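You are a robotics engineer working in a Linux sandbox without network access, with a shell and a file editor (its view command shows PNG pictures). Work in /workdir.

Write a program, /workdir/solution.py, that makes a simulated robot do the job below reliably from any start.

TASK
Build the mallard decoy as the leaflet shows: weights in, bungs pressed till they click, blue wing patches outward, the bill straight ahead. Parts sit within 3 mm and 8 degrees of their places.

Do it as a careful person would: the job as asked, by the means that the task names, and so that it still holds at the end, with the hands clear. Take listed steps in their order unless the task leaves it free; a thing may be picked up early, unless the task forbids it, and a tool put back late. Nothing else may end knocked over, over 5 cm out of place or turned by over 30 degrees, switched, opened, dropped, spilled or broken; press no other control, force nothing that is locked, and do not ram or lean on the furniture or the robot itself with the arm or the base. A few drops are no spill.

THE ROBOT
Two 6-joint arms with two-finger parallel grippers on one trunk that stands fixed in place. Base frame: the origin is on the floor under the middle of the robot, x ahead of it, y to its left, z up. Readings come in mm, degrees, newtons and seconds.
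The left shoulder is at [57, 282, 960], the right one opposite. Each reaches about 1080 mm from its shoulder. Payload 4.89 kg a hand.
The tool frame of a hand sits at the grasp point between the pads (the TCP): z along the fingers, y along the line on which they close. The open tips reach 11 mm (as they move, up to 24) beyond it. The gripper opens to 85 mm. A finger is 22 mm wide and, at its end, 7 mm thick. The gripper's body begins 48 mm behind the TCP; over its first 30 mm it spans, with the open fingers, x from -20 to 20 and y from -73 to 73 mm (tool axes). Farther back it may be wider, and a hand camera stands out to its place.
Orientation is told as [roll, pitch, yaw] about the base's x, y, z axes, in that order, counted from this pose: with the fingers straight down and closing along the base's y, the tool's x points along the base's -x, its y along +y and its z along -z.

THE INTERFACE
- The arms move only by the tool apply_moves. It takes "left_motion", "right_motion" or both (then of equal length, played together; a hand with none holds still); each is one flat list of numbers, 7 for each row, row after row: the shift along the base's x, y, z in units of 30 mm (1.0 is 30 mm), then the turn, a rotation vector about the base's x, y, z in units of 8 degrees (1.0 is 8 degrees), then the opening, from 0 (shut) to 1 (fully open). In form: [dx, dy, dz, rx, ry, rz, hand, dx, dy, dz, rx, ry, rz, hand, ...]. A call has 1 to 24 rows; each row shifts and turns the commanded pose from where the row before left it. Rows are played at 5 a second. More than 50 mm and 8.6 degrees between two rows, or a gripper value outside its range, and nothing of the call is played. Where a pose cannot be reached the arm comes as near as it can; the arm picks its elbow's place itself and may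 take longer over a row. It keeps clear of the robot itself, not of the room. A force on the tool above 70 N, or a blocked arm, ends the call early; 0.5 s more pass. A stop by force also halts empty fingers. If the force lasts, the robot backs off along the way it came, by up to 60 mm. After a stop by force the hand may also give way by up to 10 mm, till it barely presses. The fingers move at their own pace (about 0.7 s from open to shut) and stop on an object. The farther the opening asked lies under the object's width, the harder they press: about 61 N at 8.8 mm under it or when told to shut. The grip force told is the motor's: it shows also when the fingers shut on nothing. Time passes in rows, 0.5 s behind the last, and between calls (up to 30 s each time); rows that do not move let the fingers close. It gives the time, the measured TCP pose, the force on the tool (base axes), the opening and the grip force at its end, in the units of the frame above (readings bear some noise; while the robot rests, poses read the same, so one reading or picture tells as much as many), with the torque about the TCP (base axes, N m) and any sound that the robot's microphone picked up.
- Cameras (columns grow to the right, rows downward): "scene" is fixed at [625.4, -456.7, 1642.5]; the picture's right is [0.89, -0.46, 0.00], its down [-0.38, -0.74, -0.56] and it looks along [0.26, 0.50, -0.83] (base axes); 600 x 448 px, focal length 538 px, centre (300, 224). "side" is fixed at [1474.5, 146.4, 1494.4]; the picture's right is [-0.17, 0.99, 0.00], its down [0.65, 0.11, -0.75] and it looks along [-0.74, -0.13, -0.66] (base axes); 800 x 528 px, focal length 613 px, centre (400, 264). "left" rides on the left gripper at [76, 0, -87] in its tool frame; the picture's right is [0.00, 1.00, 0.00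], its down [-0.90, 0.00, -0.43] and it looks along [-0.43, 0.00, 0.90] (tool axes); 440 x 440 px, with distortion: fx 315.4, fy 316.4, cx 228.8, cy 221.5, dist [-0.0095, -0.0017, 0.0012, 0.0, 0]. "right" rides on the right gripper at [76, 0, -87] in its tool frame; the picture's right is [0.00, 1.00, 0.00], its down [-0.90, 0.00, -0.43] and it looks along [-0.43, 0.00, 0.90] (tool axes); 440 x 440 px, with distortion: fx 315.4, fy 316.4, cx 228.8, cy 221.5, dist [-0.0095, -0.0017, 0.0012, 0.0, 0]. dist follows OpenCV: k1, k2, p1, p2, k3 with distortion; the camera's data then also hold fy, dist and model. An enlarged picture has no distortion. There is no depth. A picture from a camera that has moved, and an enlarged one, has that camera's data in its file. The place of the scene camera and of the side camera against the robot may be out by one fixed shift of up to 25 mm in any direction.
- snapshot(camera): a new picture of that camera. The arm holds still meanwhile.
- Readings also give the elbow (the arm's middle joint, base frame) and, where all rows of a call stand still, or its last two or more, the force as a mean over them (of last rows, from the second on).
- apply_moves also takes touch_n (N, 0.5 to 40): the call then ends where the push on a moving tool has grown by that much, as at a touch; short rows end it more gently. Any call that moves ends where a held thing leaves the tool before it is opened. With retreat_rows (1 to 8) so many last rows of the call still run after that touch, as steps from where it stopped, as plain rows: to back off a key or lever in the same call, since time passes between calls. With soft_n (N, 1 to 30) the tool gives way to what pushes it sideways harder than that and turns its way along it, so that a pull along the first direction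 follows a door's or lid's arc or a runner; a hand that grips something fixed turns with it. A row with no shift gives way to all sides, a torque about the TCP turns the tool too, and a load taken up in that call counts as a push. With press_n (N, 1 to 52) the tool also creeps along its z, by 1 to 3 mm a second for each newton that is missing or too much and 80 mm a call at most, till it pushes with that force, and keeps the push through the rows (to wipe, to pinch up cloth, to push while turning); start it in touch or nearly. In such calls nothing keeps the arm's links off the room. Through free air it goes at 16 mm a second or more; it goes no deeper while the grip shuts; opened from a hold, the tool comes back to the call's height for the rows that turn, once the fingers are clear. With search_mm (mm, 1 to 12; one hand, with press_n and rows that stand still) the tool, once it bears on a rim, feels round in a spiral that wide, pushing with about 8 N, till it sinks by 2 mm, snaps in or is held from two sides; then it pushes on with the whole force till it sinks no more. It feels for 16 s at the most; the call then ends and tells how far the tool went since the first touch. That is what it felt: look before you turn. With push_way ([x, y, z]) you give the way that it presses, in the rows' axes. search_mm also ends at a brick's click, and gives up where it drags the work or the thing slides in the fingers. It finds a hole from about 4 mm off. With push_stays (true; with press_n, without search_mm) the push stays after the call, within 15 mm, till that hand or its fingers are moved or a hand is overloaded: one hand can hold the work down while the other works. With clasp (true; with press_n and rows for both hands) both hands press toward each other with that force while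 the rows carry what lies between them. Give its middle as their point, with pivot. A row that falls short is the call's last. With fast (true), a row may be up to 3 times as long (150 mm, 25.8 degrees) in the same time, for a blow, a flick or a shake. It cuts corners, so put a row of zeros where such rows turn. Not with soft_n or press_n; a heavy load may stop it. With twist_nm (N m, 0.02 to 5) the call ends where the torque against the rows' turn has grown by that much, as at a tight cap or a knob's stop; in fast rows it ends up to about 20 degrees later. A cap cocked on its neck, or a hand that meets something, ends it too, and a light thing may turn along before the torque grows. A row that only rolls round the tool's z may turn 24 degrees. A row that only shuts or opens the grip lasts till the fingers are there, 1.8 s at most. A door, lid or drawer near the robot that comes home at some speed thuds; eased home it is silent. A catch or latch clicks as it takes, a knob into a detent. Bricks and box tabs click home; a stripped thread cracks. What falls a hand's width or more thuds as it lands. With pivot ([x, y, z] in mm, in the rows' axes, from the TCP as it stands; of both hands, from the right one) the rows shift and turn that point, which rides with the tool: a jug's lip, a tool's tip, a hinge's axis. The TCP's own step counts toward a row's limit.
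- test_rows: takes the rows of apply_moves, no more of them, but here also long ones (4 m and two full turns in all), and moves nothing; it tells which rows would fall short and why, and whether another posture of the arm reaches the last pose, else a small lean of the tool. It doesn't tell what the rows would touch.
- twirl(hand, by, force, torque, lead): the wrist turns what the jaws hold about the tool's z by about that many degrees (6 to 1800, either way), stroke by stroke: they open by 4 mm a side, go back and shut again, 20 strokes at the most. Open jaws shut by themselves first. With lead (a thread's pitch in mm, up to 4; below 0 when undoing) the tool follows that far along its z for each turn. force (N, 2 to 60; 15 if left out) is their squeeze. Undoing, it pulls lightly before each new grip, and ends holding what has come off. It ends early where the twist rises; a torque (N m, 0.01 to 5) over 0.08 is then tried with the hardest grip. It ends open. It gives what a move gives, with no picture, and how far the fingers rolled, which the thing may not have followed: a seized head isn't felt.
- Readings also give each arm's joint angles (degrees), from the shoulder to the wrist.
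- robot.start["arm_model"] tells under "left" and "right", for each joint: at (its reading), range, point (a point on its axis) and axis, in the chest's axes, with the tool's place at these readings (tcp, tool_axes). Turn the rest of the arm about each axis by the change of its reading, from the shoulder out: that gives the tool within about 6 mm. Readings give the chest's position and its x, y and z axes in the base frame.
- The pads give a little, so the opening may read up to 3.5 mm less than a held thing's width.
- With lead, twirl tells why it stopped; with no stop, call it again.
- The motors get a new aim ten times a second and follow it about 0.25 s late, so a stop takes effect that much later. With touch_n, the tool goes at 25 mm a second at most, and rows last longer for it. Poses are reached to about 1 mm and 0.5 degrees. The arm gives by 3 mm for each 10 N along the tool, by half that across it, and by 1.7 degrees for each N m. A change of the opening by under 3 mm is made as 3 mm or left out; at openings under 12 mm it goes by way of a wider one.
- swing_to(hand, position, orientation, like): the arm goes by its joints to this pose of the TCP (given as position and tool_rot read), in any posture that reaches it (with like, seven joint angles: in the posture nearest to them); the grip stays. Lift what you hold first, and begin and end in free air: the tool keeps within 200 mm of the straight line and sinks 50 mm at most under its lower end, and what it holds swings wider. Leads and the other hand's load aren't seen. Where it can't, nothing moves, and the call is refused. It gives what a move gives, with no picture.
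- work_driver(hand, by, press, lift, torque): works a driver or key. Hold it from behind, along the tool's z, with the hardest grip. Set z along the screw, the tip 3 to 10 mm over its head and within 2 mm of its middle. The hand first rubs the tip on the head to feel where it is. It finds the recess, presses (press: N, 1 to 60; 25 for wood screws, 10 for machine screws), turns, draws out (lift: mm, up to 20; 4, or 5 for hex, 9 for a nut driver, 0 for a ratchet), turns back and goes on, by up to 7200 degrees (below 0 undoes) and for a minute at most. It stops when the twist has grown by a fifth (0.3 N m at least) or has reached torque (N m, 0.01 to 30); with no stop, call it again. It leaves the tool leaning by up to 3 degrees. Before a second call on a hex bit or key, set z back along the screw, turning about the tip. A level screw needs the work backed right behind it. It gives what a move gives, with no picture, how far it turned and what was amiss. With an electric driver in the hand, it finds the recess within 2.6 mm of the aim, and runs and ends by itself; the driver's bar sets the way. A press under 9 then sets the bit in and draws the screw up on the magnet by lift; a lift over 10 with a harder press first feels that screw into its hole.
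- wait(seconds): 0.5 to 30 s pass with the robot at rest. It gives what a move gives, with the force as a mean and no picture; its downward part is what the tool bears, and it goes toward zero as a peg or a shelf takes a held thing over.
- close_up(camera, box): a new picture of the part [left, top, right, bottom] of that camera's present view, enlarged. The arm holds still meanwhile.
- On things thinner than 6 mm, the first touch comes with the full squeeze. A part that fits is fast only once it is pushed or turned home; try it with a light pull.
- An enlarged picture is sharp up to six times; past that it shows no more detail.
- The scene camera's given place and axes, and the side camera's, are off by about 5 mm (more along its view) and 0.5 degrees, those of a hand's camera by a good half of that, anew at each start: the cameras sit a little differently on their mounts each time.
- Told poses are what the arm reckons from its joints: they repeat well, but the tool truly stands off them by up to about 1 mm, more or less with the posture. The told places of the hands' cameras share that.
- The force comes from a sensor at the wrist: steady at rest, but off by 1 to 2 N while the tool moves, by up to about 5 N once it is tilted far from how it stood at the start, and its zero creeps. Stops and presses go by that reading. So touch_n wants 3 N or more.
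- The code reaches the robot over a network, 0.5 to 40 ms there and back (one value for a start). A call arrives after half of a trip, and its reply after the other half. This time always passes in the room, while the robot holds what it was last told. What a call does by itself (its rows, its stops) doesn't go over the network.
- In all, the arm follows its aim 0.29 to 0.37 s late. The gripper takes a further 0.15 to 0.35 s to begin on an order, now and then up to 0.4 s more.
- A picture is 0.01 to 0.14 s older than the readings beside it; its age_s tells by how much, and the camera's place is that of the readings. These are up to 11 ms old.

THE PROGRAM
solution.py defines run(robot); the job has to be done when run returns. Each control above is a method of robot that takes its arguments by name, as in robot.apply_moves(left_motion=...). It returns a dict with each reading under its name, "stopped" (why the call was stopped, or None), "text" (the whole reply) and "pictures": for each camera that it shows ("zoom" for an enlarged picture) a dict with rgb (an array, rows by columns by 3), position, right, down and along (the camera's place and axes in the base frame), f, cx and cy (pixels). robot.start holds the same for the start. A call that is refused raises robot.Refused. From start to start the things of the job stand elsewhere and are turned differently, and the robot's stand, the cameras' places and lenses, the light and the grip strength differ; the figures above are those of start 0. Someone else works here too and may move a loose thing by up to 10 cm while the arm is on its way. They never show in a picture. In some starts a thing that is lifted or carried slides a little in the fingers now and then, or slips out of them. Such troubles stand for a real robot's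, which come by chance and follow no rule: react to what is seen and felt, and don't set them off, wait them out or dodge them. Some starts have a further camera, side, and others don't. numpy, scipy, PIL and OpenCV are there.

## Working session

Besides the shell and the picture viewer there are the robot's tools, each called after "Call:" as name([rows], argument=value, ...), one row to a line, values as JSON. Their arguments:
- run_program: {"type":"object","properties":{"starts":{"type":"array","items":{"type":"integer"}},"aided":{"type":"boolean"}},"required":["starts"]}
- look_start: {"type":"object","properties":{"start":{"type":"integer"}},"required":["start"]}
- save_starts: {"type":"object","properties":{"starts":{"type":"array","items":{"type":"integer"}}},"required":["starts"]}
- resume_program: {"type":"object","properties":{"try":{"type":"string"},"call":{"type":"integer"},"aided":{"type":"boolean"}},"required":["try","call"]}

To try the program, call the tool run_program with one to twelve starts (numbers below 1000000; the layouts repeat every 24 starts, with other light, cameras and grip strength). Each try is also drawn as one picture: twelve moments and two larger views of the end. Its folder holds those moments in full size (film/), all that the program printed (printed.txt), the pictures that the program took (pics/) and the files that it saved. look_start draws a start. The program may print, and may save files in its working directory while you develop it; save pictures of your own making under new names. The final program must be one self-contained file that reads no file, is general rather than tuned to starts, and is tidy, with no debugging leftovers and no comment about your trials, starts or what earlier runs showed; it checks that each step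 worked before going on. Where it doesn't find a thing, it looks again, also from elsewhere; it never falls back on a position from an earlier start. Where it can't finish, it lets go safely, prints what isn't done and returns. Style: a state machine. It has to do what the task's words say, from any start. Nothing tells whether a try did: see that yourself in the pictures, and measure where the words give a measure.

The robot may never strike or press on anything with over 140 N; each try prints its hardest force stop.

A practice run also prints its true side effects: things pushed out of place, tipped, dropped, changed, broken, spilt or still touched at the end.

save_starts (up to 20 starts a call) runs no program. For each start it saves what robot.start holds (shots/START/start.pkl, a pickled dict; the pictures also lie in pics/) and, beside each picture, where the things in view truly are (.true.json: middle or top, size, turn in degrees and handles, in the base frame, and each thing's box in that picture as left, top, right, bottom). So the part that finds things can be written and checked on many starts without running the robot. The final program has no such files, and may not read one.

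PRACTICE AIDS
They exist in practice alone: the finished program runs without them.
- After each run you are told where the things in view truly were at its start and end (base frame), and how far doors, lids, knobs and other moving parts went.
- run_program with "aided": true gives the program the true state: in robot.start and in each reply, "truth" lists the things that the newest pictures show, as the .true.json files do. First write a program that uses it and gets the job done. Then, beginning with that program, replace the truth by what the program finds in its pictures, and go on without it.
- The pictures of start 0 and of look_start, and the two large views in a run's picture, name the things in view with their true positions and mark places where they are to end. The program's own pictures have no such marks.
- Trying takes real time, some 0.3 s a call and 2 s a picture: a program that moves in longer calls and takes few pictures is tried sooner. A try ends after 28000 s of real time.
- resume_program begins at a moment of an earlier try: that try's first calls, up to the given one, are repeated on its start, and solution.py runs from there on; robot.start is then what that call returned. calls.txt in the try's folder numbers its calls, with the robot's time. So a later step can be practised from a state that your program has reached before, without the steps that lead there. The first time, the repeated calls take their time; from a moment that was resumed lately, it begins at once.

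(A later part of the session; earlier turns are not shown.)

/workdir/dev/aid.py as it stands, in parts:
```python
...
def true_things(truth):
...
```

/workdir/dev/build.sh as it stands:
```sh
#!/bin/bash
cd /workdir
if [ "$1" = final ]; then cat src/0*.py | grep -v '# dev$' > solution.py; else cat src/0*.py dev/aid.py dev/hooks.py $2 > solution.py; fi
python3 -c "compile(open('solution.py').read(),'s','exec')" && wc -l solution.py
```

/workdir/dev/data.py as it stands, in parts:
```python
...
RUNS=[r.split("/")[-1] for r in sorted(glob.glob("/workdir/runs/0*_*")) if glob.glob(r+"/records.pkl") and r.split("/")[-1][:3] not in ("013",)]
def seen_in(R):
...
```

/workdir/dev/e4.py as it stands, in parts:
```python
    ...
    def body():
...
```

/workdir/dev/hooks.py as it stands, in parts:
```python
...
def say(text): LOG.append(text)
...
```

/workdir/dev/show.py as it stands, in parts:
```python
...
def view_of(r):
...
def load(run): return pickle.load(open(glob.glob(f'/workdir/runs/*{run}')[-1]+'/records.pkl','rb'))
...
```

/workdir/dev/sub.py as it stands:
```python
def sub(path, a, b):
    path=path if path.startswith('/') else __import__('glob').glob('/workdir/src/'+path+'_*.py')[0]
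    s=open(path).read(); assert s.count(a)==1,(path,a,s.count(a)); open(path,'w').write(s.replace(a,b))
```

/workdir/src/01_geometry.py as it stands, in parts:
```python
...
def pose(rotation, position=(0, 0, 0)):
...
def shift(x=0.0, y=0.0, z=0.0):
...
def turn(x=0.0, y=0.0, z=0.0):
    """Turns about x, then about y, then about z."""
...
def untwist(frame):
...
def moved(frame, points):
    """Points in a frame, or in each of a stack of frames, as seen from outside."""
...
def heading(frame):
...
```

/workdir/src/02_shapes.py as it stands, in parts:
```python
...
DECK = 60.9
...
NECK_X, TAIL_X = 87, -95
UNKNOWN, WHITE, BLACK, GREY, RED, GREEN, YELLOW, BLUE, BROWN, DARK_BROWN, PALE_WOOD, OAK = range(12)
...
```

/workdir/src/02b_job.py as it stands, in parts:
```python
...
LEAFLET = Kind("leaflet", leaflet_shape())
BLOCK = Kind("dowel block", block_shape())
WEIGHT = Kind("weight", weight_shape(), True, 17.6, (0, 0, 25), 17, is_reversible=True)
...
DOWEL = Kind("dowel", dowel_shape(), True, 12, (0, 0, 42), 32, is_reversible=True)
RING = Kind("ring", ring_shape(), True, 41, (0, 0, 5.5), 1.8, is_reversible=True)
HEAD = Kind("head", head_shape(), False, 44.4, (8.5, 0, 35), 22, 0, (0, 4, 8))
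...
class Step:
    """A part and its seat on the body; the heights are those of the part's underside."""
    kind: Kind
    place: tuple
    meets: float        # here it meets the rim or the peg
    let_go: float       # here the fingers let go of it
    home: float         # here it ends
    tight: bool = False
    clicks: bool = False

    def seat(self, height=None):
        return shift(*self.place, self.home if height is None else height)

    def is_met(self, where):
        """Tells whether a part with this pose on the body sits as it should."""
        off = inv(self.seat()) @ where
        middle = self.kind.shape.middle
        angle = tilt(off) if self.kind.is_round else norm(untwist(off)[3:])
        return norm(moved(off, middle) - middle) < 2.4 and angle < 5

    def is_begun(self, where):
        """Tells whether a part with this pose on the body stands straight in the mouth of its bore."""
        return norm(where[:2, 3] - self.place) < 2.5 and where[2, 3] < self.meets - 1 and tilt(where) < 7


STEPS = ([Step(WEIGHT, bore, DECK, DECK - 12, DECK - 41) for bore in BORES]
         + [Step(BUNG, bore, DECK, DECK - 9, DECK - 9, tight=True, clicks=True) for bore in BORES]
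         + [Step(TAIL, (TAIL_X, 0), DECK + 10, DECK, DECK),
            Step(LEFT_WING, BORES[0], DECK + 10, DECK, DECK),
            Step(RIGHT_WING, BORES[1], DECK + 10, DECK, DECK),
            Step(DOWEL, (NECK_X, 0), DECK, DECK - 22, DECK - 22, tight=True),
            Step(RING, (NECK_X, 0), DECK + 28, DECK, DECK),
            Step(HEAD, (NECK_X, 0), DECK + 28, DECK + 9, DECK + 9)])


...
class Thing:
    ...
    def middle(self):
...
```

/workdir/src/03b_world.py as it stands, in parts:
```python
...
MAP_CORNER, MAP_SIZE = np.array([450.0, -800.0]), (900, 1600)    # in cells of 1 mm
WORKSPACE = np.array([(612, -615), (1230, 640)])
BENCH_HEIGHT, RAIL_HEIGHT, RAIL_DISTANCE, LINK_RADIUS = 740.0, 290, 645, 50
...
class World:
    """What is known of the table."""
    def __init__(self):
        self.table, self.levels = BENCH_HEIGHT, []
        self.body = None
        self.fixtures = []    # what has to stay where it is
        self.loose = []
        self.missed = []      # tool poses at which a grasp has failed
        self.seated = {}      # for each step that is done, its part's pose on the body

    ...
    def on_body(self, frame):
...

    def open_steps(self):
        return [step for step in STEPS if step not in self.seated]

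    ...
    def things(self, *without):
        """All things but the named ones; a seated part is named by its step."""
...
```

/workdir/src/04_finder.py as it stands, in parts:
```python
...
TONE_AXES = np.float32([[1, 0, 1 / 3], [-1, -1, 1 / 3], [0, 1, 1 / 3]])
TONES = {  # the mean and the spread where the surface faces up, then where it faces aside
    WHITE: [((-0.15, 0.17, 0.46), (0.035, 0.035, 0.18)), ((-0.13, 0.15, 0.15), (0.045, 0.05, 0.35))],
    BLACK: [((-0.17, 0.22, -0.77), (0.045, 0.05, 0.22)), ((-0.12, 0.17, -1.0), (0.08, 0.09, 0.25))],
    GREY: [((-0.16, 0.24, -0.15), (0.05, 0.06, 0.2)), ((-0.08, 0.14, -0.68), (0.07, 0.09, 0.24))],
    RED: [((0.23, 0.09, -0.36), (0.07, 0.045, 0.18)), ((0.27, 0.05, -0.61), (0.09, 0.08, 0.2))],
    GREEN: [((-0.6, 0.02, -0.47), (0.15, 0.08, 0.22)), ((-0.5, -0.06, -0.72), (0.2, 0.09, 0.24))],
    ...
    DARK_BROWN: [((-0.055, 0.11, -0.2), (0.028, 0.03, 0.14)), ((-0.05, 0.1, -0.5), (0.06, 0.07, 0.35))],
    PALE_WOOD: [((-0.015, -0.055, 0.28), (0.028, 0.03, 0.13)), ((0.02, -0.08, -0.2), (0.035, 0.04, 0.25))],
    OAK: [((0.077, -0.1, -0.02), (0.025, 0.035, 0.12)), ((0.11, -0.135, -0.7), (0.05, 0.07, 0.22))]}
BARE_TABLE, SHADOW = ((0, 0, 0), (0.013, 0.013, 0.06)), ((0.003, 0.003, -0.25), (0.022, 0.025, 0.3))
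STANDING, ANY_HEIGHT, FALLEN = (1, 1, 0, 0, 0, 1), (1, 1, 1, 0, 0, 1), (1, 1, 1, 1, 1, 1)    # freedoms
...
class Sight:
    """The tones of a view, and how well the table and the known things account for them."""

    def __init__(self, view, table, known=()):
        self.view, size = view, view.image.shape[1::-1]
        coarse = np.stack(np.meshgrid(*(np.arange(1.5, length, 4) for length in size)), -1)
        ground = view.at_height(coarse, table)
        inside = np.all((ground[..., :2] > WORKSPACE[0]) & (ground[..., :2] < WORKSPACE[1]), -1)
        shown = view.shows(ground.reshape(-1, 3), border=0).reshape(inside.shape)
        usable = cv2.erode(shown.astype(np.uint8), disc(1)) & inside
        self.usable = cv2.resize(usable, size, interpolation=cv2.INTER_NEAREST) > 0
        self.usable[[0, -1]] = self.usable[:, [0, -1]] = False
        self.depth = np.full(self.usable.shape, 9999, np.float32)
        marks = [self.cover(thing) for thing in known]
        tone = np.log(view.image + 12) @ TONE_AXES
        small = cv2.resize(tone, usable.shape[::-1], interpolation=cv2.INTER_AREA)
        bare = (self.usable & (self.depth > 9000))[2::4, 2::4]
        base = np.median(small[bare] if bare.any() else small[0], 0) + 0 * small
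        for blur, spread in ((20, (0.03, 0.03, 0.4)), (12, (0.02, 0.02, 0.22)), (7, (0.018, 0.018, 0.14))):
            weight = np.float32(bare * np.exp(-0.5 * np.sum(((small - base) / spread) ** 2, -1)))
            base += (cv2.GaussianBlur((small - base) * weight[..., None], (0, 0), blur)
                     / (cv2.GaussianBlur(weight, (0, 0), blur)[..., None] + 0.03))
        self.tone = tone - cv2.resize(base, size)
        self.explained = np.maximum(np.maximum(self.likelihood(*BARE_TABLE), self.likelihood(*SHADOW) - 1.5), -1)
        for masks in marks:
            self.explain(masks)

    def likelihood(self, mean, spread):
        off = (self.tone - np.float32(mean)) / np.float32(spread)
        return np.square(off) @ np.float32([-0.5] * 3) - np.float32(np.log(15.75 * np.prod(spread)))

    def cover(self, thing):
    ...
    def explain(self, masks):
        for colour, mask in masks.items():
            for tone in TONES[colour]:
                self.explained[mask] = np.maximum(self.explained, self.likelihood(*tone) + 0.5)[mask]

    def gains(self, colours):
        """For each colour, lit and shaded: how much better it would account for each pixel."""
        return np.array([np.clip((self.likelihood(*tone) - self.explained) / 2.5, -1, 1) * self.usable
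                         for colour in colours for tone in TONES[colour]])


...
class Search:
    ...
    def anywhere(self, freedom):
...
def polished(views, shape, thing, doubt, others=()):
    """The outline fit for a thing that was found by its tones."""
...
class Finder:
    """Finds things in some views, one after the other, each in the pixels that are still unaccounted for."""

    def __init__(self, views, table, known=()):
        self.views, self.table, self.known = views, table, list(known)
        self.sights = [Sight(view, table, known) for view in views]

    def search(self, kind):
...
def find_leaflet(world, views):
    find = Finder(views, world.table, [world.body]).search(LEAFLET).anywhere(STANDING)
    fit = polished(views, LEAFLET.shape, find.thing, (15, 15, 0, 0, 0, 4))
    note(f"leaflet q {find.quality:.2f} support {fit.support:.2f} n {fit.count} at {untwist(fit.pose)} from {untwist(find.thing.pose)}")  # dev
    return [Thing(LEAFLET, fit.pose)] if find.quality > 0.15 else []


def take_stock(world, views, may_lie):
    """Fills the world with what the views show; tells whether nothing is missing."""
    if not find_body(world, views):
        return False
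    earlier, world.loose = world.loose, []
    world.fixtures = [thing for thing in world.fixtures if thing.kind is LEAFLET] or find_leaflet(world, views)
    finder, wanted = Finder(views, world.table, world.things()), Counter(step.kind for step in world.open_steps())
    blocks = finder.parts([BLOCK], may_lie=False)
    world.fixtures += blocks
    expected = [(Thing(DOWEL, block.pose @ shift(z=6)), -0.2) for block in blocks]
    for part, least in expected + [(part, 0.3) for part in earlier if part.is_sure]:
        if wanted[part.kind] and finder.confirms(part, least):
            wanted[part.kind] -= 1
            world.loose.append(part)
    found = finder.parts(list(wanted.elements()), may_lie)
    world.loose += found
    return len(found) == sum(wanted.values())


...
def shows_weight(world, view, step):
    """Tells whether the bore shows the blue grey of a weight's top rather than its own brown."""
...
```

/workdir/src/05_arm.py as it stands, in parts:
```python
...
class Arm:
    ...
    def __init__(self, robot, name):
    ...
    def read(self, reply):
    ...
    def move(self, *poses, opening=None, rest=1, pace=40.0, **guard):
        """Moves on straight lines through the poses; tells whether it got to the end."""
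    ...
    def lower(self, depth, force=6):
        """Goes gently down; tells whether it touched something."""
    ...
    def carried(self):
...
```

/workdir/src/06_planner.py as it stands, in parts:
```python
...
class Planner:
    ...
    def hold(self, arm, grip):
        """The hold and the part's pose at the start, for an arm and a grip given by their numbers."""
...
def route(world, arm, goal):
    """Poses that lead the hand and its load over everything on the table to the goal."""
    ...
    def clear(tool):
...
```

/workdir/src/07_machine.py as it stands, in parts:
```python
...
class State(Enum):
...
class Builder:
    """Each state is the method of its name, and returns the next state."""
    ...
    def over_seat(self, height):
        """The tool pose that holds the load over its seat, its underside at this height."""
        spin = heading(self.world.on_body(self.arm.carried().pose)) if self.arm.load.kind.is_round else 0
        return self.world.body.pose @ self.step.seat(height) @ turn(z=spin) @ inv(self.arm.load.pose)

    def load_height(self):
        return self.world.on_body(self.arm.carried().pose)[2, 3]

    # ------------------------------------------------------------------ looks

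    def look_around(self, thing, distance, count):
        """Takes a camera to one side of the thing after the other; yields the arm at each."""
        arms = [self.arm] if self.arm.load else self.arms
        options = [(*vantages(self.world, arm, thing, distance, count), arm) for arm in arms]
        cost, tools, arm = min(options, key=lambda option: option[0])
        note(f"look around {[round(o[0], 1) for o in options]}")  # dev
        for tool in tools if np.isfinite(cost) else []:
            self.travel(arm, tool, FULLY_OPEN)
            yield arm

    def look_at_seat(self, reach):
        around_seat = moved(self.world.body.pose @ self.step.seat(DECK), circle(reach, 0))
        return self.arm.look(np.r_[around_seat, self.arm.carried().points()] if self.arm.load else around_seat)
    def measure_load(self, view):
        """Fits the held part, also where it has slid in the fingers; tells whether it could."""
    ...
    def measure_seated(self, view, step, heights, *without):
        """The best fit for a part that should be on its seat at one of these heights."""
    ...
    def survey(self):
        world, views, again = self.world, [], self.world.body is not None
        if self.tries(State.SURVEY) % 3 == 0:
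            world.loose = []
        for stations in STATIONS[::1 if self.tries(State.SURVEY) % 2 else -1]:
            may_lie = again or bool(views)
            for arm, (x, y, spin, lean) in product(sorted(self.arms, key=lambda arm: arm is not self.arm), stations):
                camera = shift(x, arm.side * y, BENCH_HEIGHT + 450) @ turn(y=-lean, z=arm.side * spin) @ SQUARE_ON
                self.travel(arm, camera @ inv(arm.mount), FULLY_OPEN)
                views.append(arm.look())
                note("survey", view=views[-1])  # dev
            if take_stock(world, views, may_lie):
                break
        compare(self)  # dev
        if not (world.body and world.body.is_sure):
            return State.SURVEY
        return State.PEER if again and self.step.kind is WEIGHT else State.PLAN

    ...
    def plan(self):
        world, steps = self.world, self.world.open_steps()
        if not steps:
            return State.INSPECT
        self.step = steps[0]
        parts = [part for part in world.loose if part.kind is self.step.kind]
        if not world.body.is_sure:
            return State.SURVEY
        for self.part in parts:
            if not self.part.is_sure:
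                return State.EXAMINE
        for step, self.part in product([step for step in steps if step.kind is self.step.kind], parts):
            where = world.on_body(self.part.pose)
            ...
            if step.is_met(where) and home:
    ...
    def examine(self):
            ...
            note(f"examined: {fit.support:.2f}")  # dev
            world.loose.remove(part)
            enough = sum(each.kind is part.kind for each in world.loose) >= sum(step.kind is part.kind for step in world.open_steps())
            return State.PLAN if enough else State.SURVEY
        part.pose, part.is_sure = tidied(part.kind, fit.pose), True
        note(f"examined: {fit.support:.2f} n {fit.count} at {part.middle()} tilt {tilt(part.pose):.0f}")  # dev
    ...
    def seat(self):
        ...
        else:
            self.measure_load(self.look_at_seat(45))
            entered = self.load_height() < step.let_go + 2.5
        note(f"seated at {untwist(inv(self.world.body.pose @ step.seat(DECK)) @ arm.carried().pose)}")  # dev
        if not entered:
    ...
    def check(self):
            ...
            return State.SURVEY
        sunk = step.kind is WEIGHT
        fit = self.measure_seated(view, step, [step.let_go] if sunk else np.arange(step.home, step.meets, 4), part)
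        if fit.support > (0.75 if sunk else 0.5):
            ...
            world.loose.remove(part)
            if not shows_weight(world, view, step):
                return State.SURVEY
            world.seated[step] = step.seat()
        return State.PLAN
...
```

```bash
cd /workdir && python3 - <<'E'
exec(open('dev/sub.py').read())
# glare tone
sub('04', "TONES = {  # the mean and the spread where the surface faces up, then where it faces aside",
 "TONES = {  # the mean and the spread where the surface faces up, where it faces aside, and in glare")
sub('04', "    PALE_WOOD: [((-0.015, -0.055, 0.28), (0.028, 0.03, 0.13)), ((0.02, -0.08, -0.2), (0.035, 0.04, 0.25))],",
 "    PALE_WOOD: [((-0.015, -0.055, 0.28), (0.028, 0.03, 0.13)), ((0.02, -0.08, -0.2), (0.035, 0.04, 0.25)),\n                ((-0.12, -0.005, 0.29), (0.045, 0.035, 0.08))],")
sub('04', '''        self.explained = np.maximum(np.maximum(self.likelihood(*BARE_TABLE), self.likelihood(*SHADOW) - 1.5), -1)''',
'''        self.explained = np.maximum(self.likelihood([BARE_TABLE]), self.likelihood([SHADOW]) - 1.5).clip(-1)''')
sub('04', '''    def likelihood(self, mean, spread):
        off = (self.tone - np.float32(mean)) / np.float32(spread)
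        return np.square(off) @ np.float32([-0.5] * 3) - np.float32(np.log(15.75 * np.prod(spread)))
''', '''    def likelihood(self, tones):
        """For each pixel, the logarithm of its likelihood under the best of these tones."""
        return np.max([np.square((self.tone - mean) / spread) @ np.float32([-0.5] * 3) - np.log(15.75 * spread.prod())
                       for mean, spread in np.float32(tones)], 0).astype(np.float32)
''')
sub('04', '''            for tone in TONES[colour]:
                self.explained[mask] = np.maximum(self.explained, self.likelihood(*tone) + 0.5)[mask]
''', '''            self.explained[mask] = np.maximum(self.explained, self.likelihood(TONES[colour]) + 0.5)[mask]
''')
sub('04', '''        return np.array([np.clip((self.likelihood(*tone) - self.explained) / 2.5, -1, 1) * self.usable
                         for colour in colours for tone in TONES[colour]])''',
'''        return np.array([np.clip((self.likelihood(TONES[colour][shaded::2]) - self.explained) / 2.5, -1, 1) * self.usable
                         for colour in colours for shaded in (0, 1)])''')
E
sed -i 's/\[:6\]$/[:6 if run<"016" else 8]/; s/^    t=\[t for t in seen if .leaf. in t\[.name.\]\]\[0\]; T.append/    t=[t for t in seen if "leaf" in t["name"]][0]; T.append/' /tmp/t2.py
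cat > /tmp/t2.py <<'E'
exec(open('/workdir/dev/data.py').read())
Q=[]
def note(text,*a,**k):
    if text.startswith('found'): Q.append(text.split(' q ')[0][6:9]+text.split(' q ')[1][1:4])
for run in (RUNS[int(sys.argv[1])::2] if len(sys.argv[1])==1 else [sys.argv[1]]):
    if run in('017_start6',): continue
    R=load(run); S=[r for r in R if r['text'].startswith('survey')][:6 if run<'016' else 8]
    seen=seen_in(S); T=true_things(seen); V=[view_of(r) for r in S]; Q.clear()
    if not seen: continue
    t=[t for t in seen if 'leaf' in t['name']][0]; T.append(Thing(LEAFLET,shift(*t['centre'][:2],740)@turn(z=t['yaw']+90)))
    t0=time.time(); w=World(); ok=take_stock(w,V,False); out=[f'{run} {ok} {time.time()-t0:.1f}s z{w.table-740:.1f}']
    for th in w.things():
        k=th.kind; tt=min([t for t in T if t.kind is k],key=lambda t:norm(t.middle()-th.middle()))
        a=(heading(th.pose)-heading(tt.pose)+180)%360-180; a=0 if k.is_round else (a+45)%90-45 if k is BLOCK else a
        d=norm((tt.middle()-th.middle())[:2])
        if d>(12 if k is LEAFLET else 4) or abs(a)>4: out.append(f'!{k.name[:5]} {d:.1f}'+('' if k.is_round else f'/{a:.0f}'))
    print(' | '.join(out),' '.join(q for q in Q if q[3:]<'.65'),flush=True)
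E
(OMP_NUM_THREADS=1 python3 /tmp/t2.py 0 > /tmp/a.txt &  OMP_NUM_THREADS=1 python3 /tmp/t2.py 1 > /tmp/b.txt; wait); sort /tmp/a.txt /tmp/b.txt
```

```text
008_start5 True 9.5s z-0.8 
011_start5 True 9.0s z-1.0 
012_start14 True 7.3s z-0.4 wei.58
012_start4 True 7.7s z-0.1 
012_start5 True 8.2s z-0.8 
012_start9 True 7.7s z-2.9 | !left  4.7/-2 | !right 4.5/-5 wei.59
014_start0 True 7.5s z-0.7 lef.63 rin.62 wei.60 wei.61
014_start1 True 8.0s z1.8 lef.60 wei.61
014_start2 True 8.7s z0.0 
014_start3 True 8.3s z-0.8 | !right 1.4/-6 wei.62
015_start30 True 7.7s z-0.6 rin.52 wei.61
015_start31 True 7.9s z0.3 rin.64
015_start32 True 8.6s z-0.4 
015_start34 False 8.2s z2.1 
015_start35 True 8.0s z0.1 
015_start36 True 7.7s z-0.0 | !left  4.7/-1 wei.60 wei.62
015_start37 True 8.1s z-0.4 rig.64 lef.56
015_start39 True 8.7s z-0.4 
015_start40 True 7.8s z-1.2 | !right 2.1/4 
015_start41 True 8.1s z1.0 | !head 4.0/-0 
015_start42 True 7.9s z-1.1 rin.57
015_start43 True 8.0s z-1.5 | !leafl 33.3/-0 rig.59 wei.64
016_start3 True 9.5s z0.0 
017_start0 True 9.5s z-0.3 lef.64 rin.64 wei.61 wei.63
017_start1 True 9.3s z2.0 lef.64
017_start4 True 9.1s z-0.0 
018_start11 True 9.0s z-0.9 
018_start13 True 9.2s z-0.3 
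018_start15 True 10.5s z0.4 | !leafl 60.7/-0 | !weigh 295.4 wei.63
018_start17 True 9.5s z-0.7 rig.64 wei.58 wei.55Traceback (most recent call last):
  File "/tmp/t2.py", line 10, in <module>
    t=[t for t in seen if 'leaf' in t['name']][0]; T.append(Thing(LEAFLET,shift(*t['centre'][:2],740)@turn(z=t['yaw']+90)))
      ~~~~~~~~~~~~~~~~~~~~~~~~~~~~~~~~~~~~~~~~^^^
IndexError: list index out of range
Traceback (most recent call last):
  File "/tmp/t2.py", line 10, in <module>
    t=[t for t in seen if 'leaf' in t['name']][0]; T.append(Thing(LEAFLET,shift(*t['centre'][:2],740)@turn(z=t['yaw']+90)))
      ~~~~~~~~~~~~~~~~~~~~~~~~~~~~~~~~~~~~~~~~^^^
IndexError: list index out of range
```

```bash
cd /workdir && python3 - <<'E'
s=open('/tmp/t2.py').read()
s=s.replace("""    t=[t for t in seen if 'leaf' in t['name']][0]; T.append(Thing(LEAFLET,shift(*t['centre'][:2],740)@turn(z=t['yaw']+90)))""","""    T+=[Thing(LEAFLET,shift(*t['centre'][:2],740)@turn(z=t['yaw']+90)) for t in seen_in(R) if 'leaf' in t['name']][:1]""")
s=s.replace("k=th.kind; tt=min([t for t in T if t.kind is k],","k=th.kind; tt=min([t for t in T if t.kind is k] or [th],")
s=s.replace("Q=[]\n","Q=[]\n").replace("    if text.startswith('found')","    if len(sys.argv)>2: print(text)\n    if text.startswith('found')")
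s=s.replace("RUNS[int(sys.argv[1])::2]","[r for r in RUNS if r>='016'][int(sys.argv[1])::2]")
open('/tmp/t2.py','w').write(s)
E
(OMP_NUM_THREADS=1 python3 /tmp/t2.py 0 > /tmp/a.txt &  OMP_NUM_THREADS=1 python3 /tmp/t2.py 1 > /tmp/b.txt; wait); sort /tmp/a.txt /tmp/b.txt; python3 /tmp/t2.py 018_start15 v;  python3 /tmp/t2.py 015_start34 v; python3 dev/show.py 018_start15 0r 1r 2r 3r 4r 5r 6r 7r
```

```text
016_start3 True 9.5s z0.1 
017_start0 True 9.3s z-0.3 lef.61 rin.62 wei.63 wei.62
017_start1 True 10.0s z2.0 
017_start2 True 10.3s z0.0 
017_start4 True 10.3s z-0.0 
017_start5 True 10.3s z-0.6 
018_start10 True 10.7s z-0.4 
018_start11 True 9.3s z-0.8 
018_start12 True 9.0s z0.5 wei.64
018_start13 True 8.4s z-0.3 
018_start14 True 8.8s z-1.2 wei.64
018_start15 True 9.2s z0.4 
018_start16 True 9.9s z0.6 
018_start17 True 9.4s z-0.7 wei.59 wei.53
018_start6 True 9.4s z0.1 
018_start7 True 8.7s z-0.0 
018_start8 True 9.7s z-0.8 
018_start9 True 9.9s z-1.4 | !left  5.6/-1 wei.63
body found q 0.90 support 0.91 n 1125 at [927.2  103.23 740.36   0.    -0.   104.14] from [927.74 101.97 739.6    0.     0.   103.8 ]
leaflet q 0.60 support 0.91 n 161 at [1183.04  -13.92  740.36    0.      0.      8.84] from [1168.02   35.97  740.36    0.      0.      8.66]
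found dowel block q 0.85 s 7394 at [ 749.99 -134.14  750.36] tilt 0 True
found right wing q 0.81 s 13398 at [ 920.15 -126.7   753.74] tilt 0 True
found head q 0.86 s 11983 at [ 901.07 -221.19  772.21] tilt 0 True
found left wing q 0.67 s 8347 at [ 759.08 -292.17  753.74] tilt 0 True
found tail q 0.88 s 5957 at [950.05 330.77 755.86] tilt 0 True
found ring q 0.71 s 2328 at [731.63 356.86 744.86] tilt 0 True
found bung q 0.97 s 1251 at [767.66 120.21 749.86] tilt 0 True
found weight q 0.88 s 1051 at [1085.22  237.63  755.36] tilt 0 True
found bung q 0.95 s 908 at [722.24 -35.36 749.86] tilt 0 True
found weight q 0.70 s 573 at [793.43 245.61 755.36] tilt 0 True
018_start15 True 10.2s z0.4 
body found q 0.89 support 0.69 n 1358 at [920.99   5.32 742.18  -0.     0.    89.55] from [921.38   5.98 739.96   0.     0.    89.35]
leaflet q 0.69 support 1.00 n 101 at [1199.02  107.98  742.18   -0.     -0.      5.82] from [1195.6   107.64  742.18    0.      0.      5.71]
found dowel block q 0.82 s 4337 at [717.59 -91.8  752.18] tilt 0 True
found right wing q 0.87 s 11355 at [ 798.15 -201.3   755.56] tilt 0 True
found head q 0.86 s 10216 at [768.31  75.26 774.03] tilt 0 True
found tail q 0.90 s 8327 at [917.91 267.76 757.68] tilt 0 True
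found left wing q 0.78 s 5553 at [ 802.77 -347.12  755.56] tilt 0 True
found bung q 0.92 s 1093 at [703.49 187.93 751.68] tilt 0 True
found ring q 0.68 s 778 at [666.41  59.61 746.68] tilt 0 True
found bung q 0.90 s 714 at [881.73 420.9  751.68] tilt 0 True
found weight q 0.67 s 355 at [690.01 231.26 757.18] tilt 0 True
found weight q 0.78 s 362 at [745.39 421.23 757.18] tilt 0 True
015_start34 True 8.8s z2.2 
```

View /tmp/m.png

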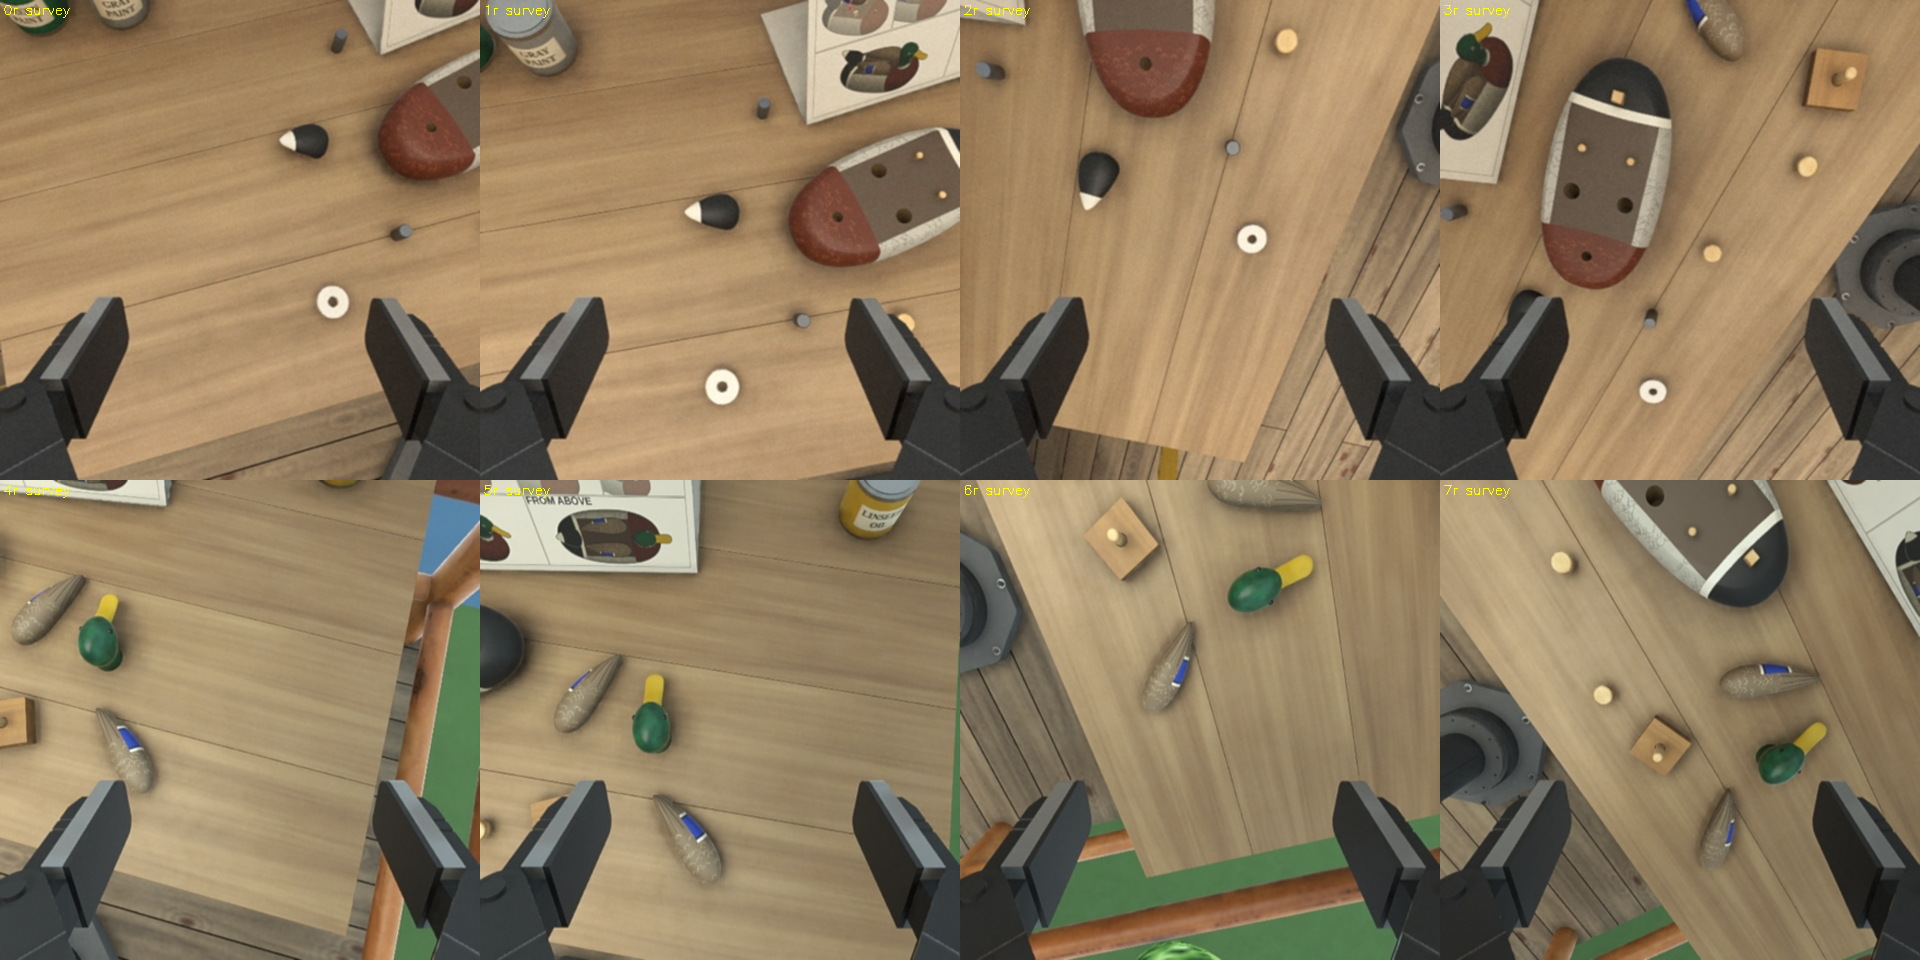

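```bash
cd /workdir && python3 - <<'E'
exec(open('dev/sub.py').read())
# --- workspace limit
sub('03b', "WORKSPACE = np.array([(612, -615), (1230, 640)])", "NEAR_CORNER, PART_CORNER, FAR_CORNER = (612, -615), (1175, 640), (1250, 640)    # parts lie short of the far edge")
sub('04', "    def __init__(self, view, table, known=()):\n        self.view, size", "    def __init__(self, view, table, known, corner):\n        self.view, size")
sub('04', "(ground[..., :2] > WORKSPACE[0]) & (ground[..., :2] < WORKSPACE[1])", "(ground[..., :2] > NEAR_CORNER) & (ground[..., :2] < corner)")
sub('04', '''    def __init__(self, views, table, known=()):
        self.views, self.table, self.known = views, table, list(known)
        self.sights = [Sight(view, table, known) for view in views]
''', '''    def __init__(self, views, table, known, corner=PART_CORNER):
        self.table, self.known = table, list(known)
        self.sights = [Sight(view, table, known, corner) for view in views]
''')
sub('04', '''    find = Finder(views, world.table, [world.body]).search(LEAFLET).anywhere(STANDING)
    fit = polished(views, LEAFLET.shape, find.thing, (15, 15, 0, 0, 0, 4))
''', '''    find = Finder(views, world.table, [world.body], FAR_CORNER).search(LEAFLET).anywhere(STANDING)
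    guesses = [Thing(LEAFLET, find.thing.pose @ shift(y=along)) for along in (0, -35, 35, -70, 70)]
    fit = max((polished(views, LEAFLET.shape, guess, (15, 15, 0, 0, 0, 4)) for guess in guesses),
              key=lambda fit: fit.support)
''')
sub('04', '''    world.fixtures = [thing for thing in world.fixtures if thing.kind is LEAFLET] or find_leaflet(world, views)
    finder, wanted = Finder(views, world.table, world.things()), Counter(step.kind for step in world.open_steps())
''', '''    world.fixtures = find_leaflet(world, views) or [thing for thing in world.fixtures if thing.kind is LEAFLET]
    finder = Finder(views, world.table, world.things() + world.phantoms)
    wanted = Counter(step.kind for step in world.open_steps())
''')
sub('03b', "        self.missed = []      # tool", "        self.phantoms = []    # what was taken for a part and, from close by, was none\n        self.missed = []      # tool")
sub('07', '''            world.loose = []
        for stations''', '''            world.loose, world.phantoms = [], []
        for stations''')
sub('07', '''            world.loose.remove(part)
            enough = sum(each.kind is part.kind for each in world.loose) >= sum(step.kind is part.kind for step in world.open_steps())
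            return State.PLAN if enough else State.SURVEY
''', '''            world.loose.remove(part)
            world.phantoms += [Thing(part.kind, fit.pose)] if wide_views else []
            return State.PLAN
''')
sub('07', '''        parts = [part for part in world.loose if part.kind is self.step.kind]
        if not world.body.is_sure:
            return State.SURVEY
''', '''        steps = [step for step in steps if step.kind is self.step.kind]
        parts = [part for part in world.loose if part.kind is self.step.kind]
        if not world.body.is_sure or len(parts) < len(steps):
            return State.SURVEY
''')
sub('07', "product([step for step in steps if step.kind is self.step.kind], parts)", "product(steps, parts)")
sub('07', '''            if not shows_weight(world, view, step):
                return State.SURVEY
''', '''            if not shows_weight(world, view, step):
                return State.PEER
''')
# --- dowel lean
sub('02b', "    clicks: bool = False\n", "    clicks: bool = False\n    on_dowel: bool = False\n")
sub('02b', '''            Step(RING, (NECK_X, 0), DECK + 28, DECK, DECK),
            Step(HEAD, (NECK_X, 0), DECK + 28, DECK + 9, DECK + 9)])
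''', '''            Step(RING, (NECK_X, 0), DECK + 28, DECK, DECK, on_dowel=True),
            Step(HEAD, (NECK_X, 0), DECK + 28, DECK + 9, DECK + 9, on_dowel=True)])
DOWEL_STEP = next(step for step in STEPS if step.kind is DOWEL)
''')
sub('03b', '''    def open_steps(self):''', '''    def seat(self, step, height):
        """The pose for a step's part at this height; it follows the dowel, which may lean a little."""
        place = moved(self.seated[DOWEL_STEP], (0, 0, 48))[:2] if step.on_dowel else step.place
        return self.body.pose @ shift(*place, height)

    def open_steps(self):''')
sub('07', "return self.world.body.pose @ self.step.seat(height) @ turn(z=spin)", "return self.world.seat(self.step, height) @ turn(z=spin)")
sub('07', '''        sunk = step.kind is WEIGHT
''', '''        if step.kind is RING:
            dowel = self.measure_seated(view, DOWEL_STEP, [DOWEL_STEP.home], DOWEL_STEP)
            if dowel.support > 0.6:
                world.seated[DOWEL_STEP] = world.on_body(dowel.pose)
        sunk = step.kind is WEIGHT
''')
# --- level a cocked part
sub('07', '''            self.measure_load(self.look_at_seat(45))
            entered = self.load_height() < step.let_go + 2.5
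''', '''            entered = self.settle()
''')
sub('07', '''    def load_height(self):
        return self.world.on_body(self.arm.carried().pose)[2, 3]
''', '''    def load_height(self):
        return self.world.on_body(self.arm.carried().pose)[2, 3]

    def settle(self):
        """Tells whether a part that fits loosely is down on its seat.  One that has cocked in the
        fingers on its way is set straight and lowered again."""
        arm, step = self.arm, self.step
        for _ in range(3):
            self.measure_load(self.look_at_seat(45))
            height = self.load_height()
            if height < step.let_go + 2.5 or height > step.meets - 1.5:
                return height < step.let_go + 2.5
            note(f"settle from {untwist(inv(self.world.body.pose @ step.seat(DECK)) @ arm.carried().pose)}")  # dev
            arm.move(self.over_seat(height + 1), pace=3, rest=2)
            arm.lower(height - step.let_go + 3)
        return False
''')
E
cat > dev/x3.py <<'E'
# drops parts on purpose, to practise the recovery
RNG = None; DROPPED = set(); ODDS = 0.55
def _rng(b):
    global RNG
    if RNG is None: RNG = np.random.default_rng(int(abs(b.robot.start['left_position'][0] * 1000 + b.robot.start['right_position'][1] * 10)))
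    return RNG
def _drop(b, arm, poses, pace):
    rng = _rng(b); steps, last = [], arm.pose
    for g in poses:
        st = np.r_[g[:3, 3] - last[:3, 3], untwist(g @ inv(last))[3:]]; c = int(max(norm(st[:3]) / pace, norm(st[3:]) / 8)) + 1
        steps += [st / c / (30, 30, 30, 8, 8, 8)] * c; last = g
    k = int(rng.integers(1, len(steps) + 1)); steps = steps[:k + 1]; wide = min(arm.opening + 14, 85) / 85
    rows = [[*s, 0 if i < k - 1 else wide] for i, s in enumerate(steps)] + [[0] * 6 + [wide]] * 3
    arm.load = None
    for f in range(0, len(rows), 24): arm.read(b.robot.apply_moves(**{arm.name + '_motion': np.ravel(rows[f:f + 24]).tolist()}))
    arm.order = wide * 85; say(f'INJECT at {arm.pose[:3, 3]}'); raise Mishap
_carry = Builder.carry
def carry(b):
    key = len(b.world.seated)
    if key not in DROPPED:
        DROPPED.add(key)
        if _rng(b).random() < ODDS:
            arm = b.arm
            over = shift(z=b.step.meets - b.step.let_go + 35) @ b.job.goal @ b.job.hold.grip
            _drop(b, arm, route(b.world, arm, over) if _rng(b).random() < 0.8 else [shift(z=1) @ arm.pose], 28)
    return _carry(b)
Builder.carry = carry
E
dev/build.sh dev dev/x3.py
```

```text
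2295 solution.py
```

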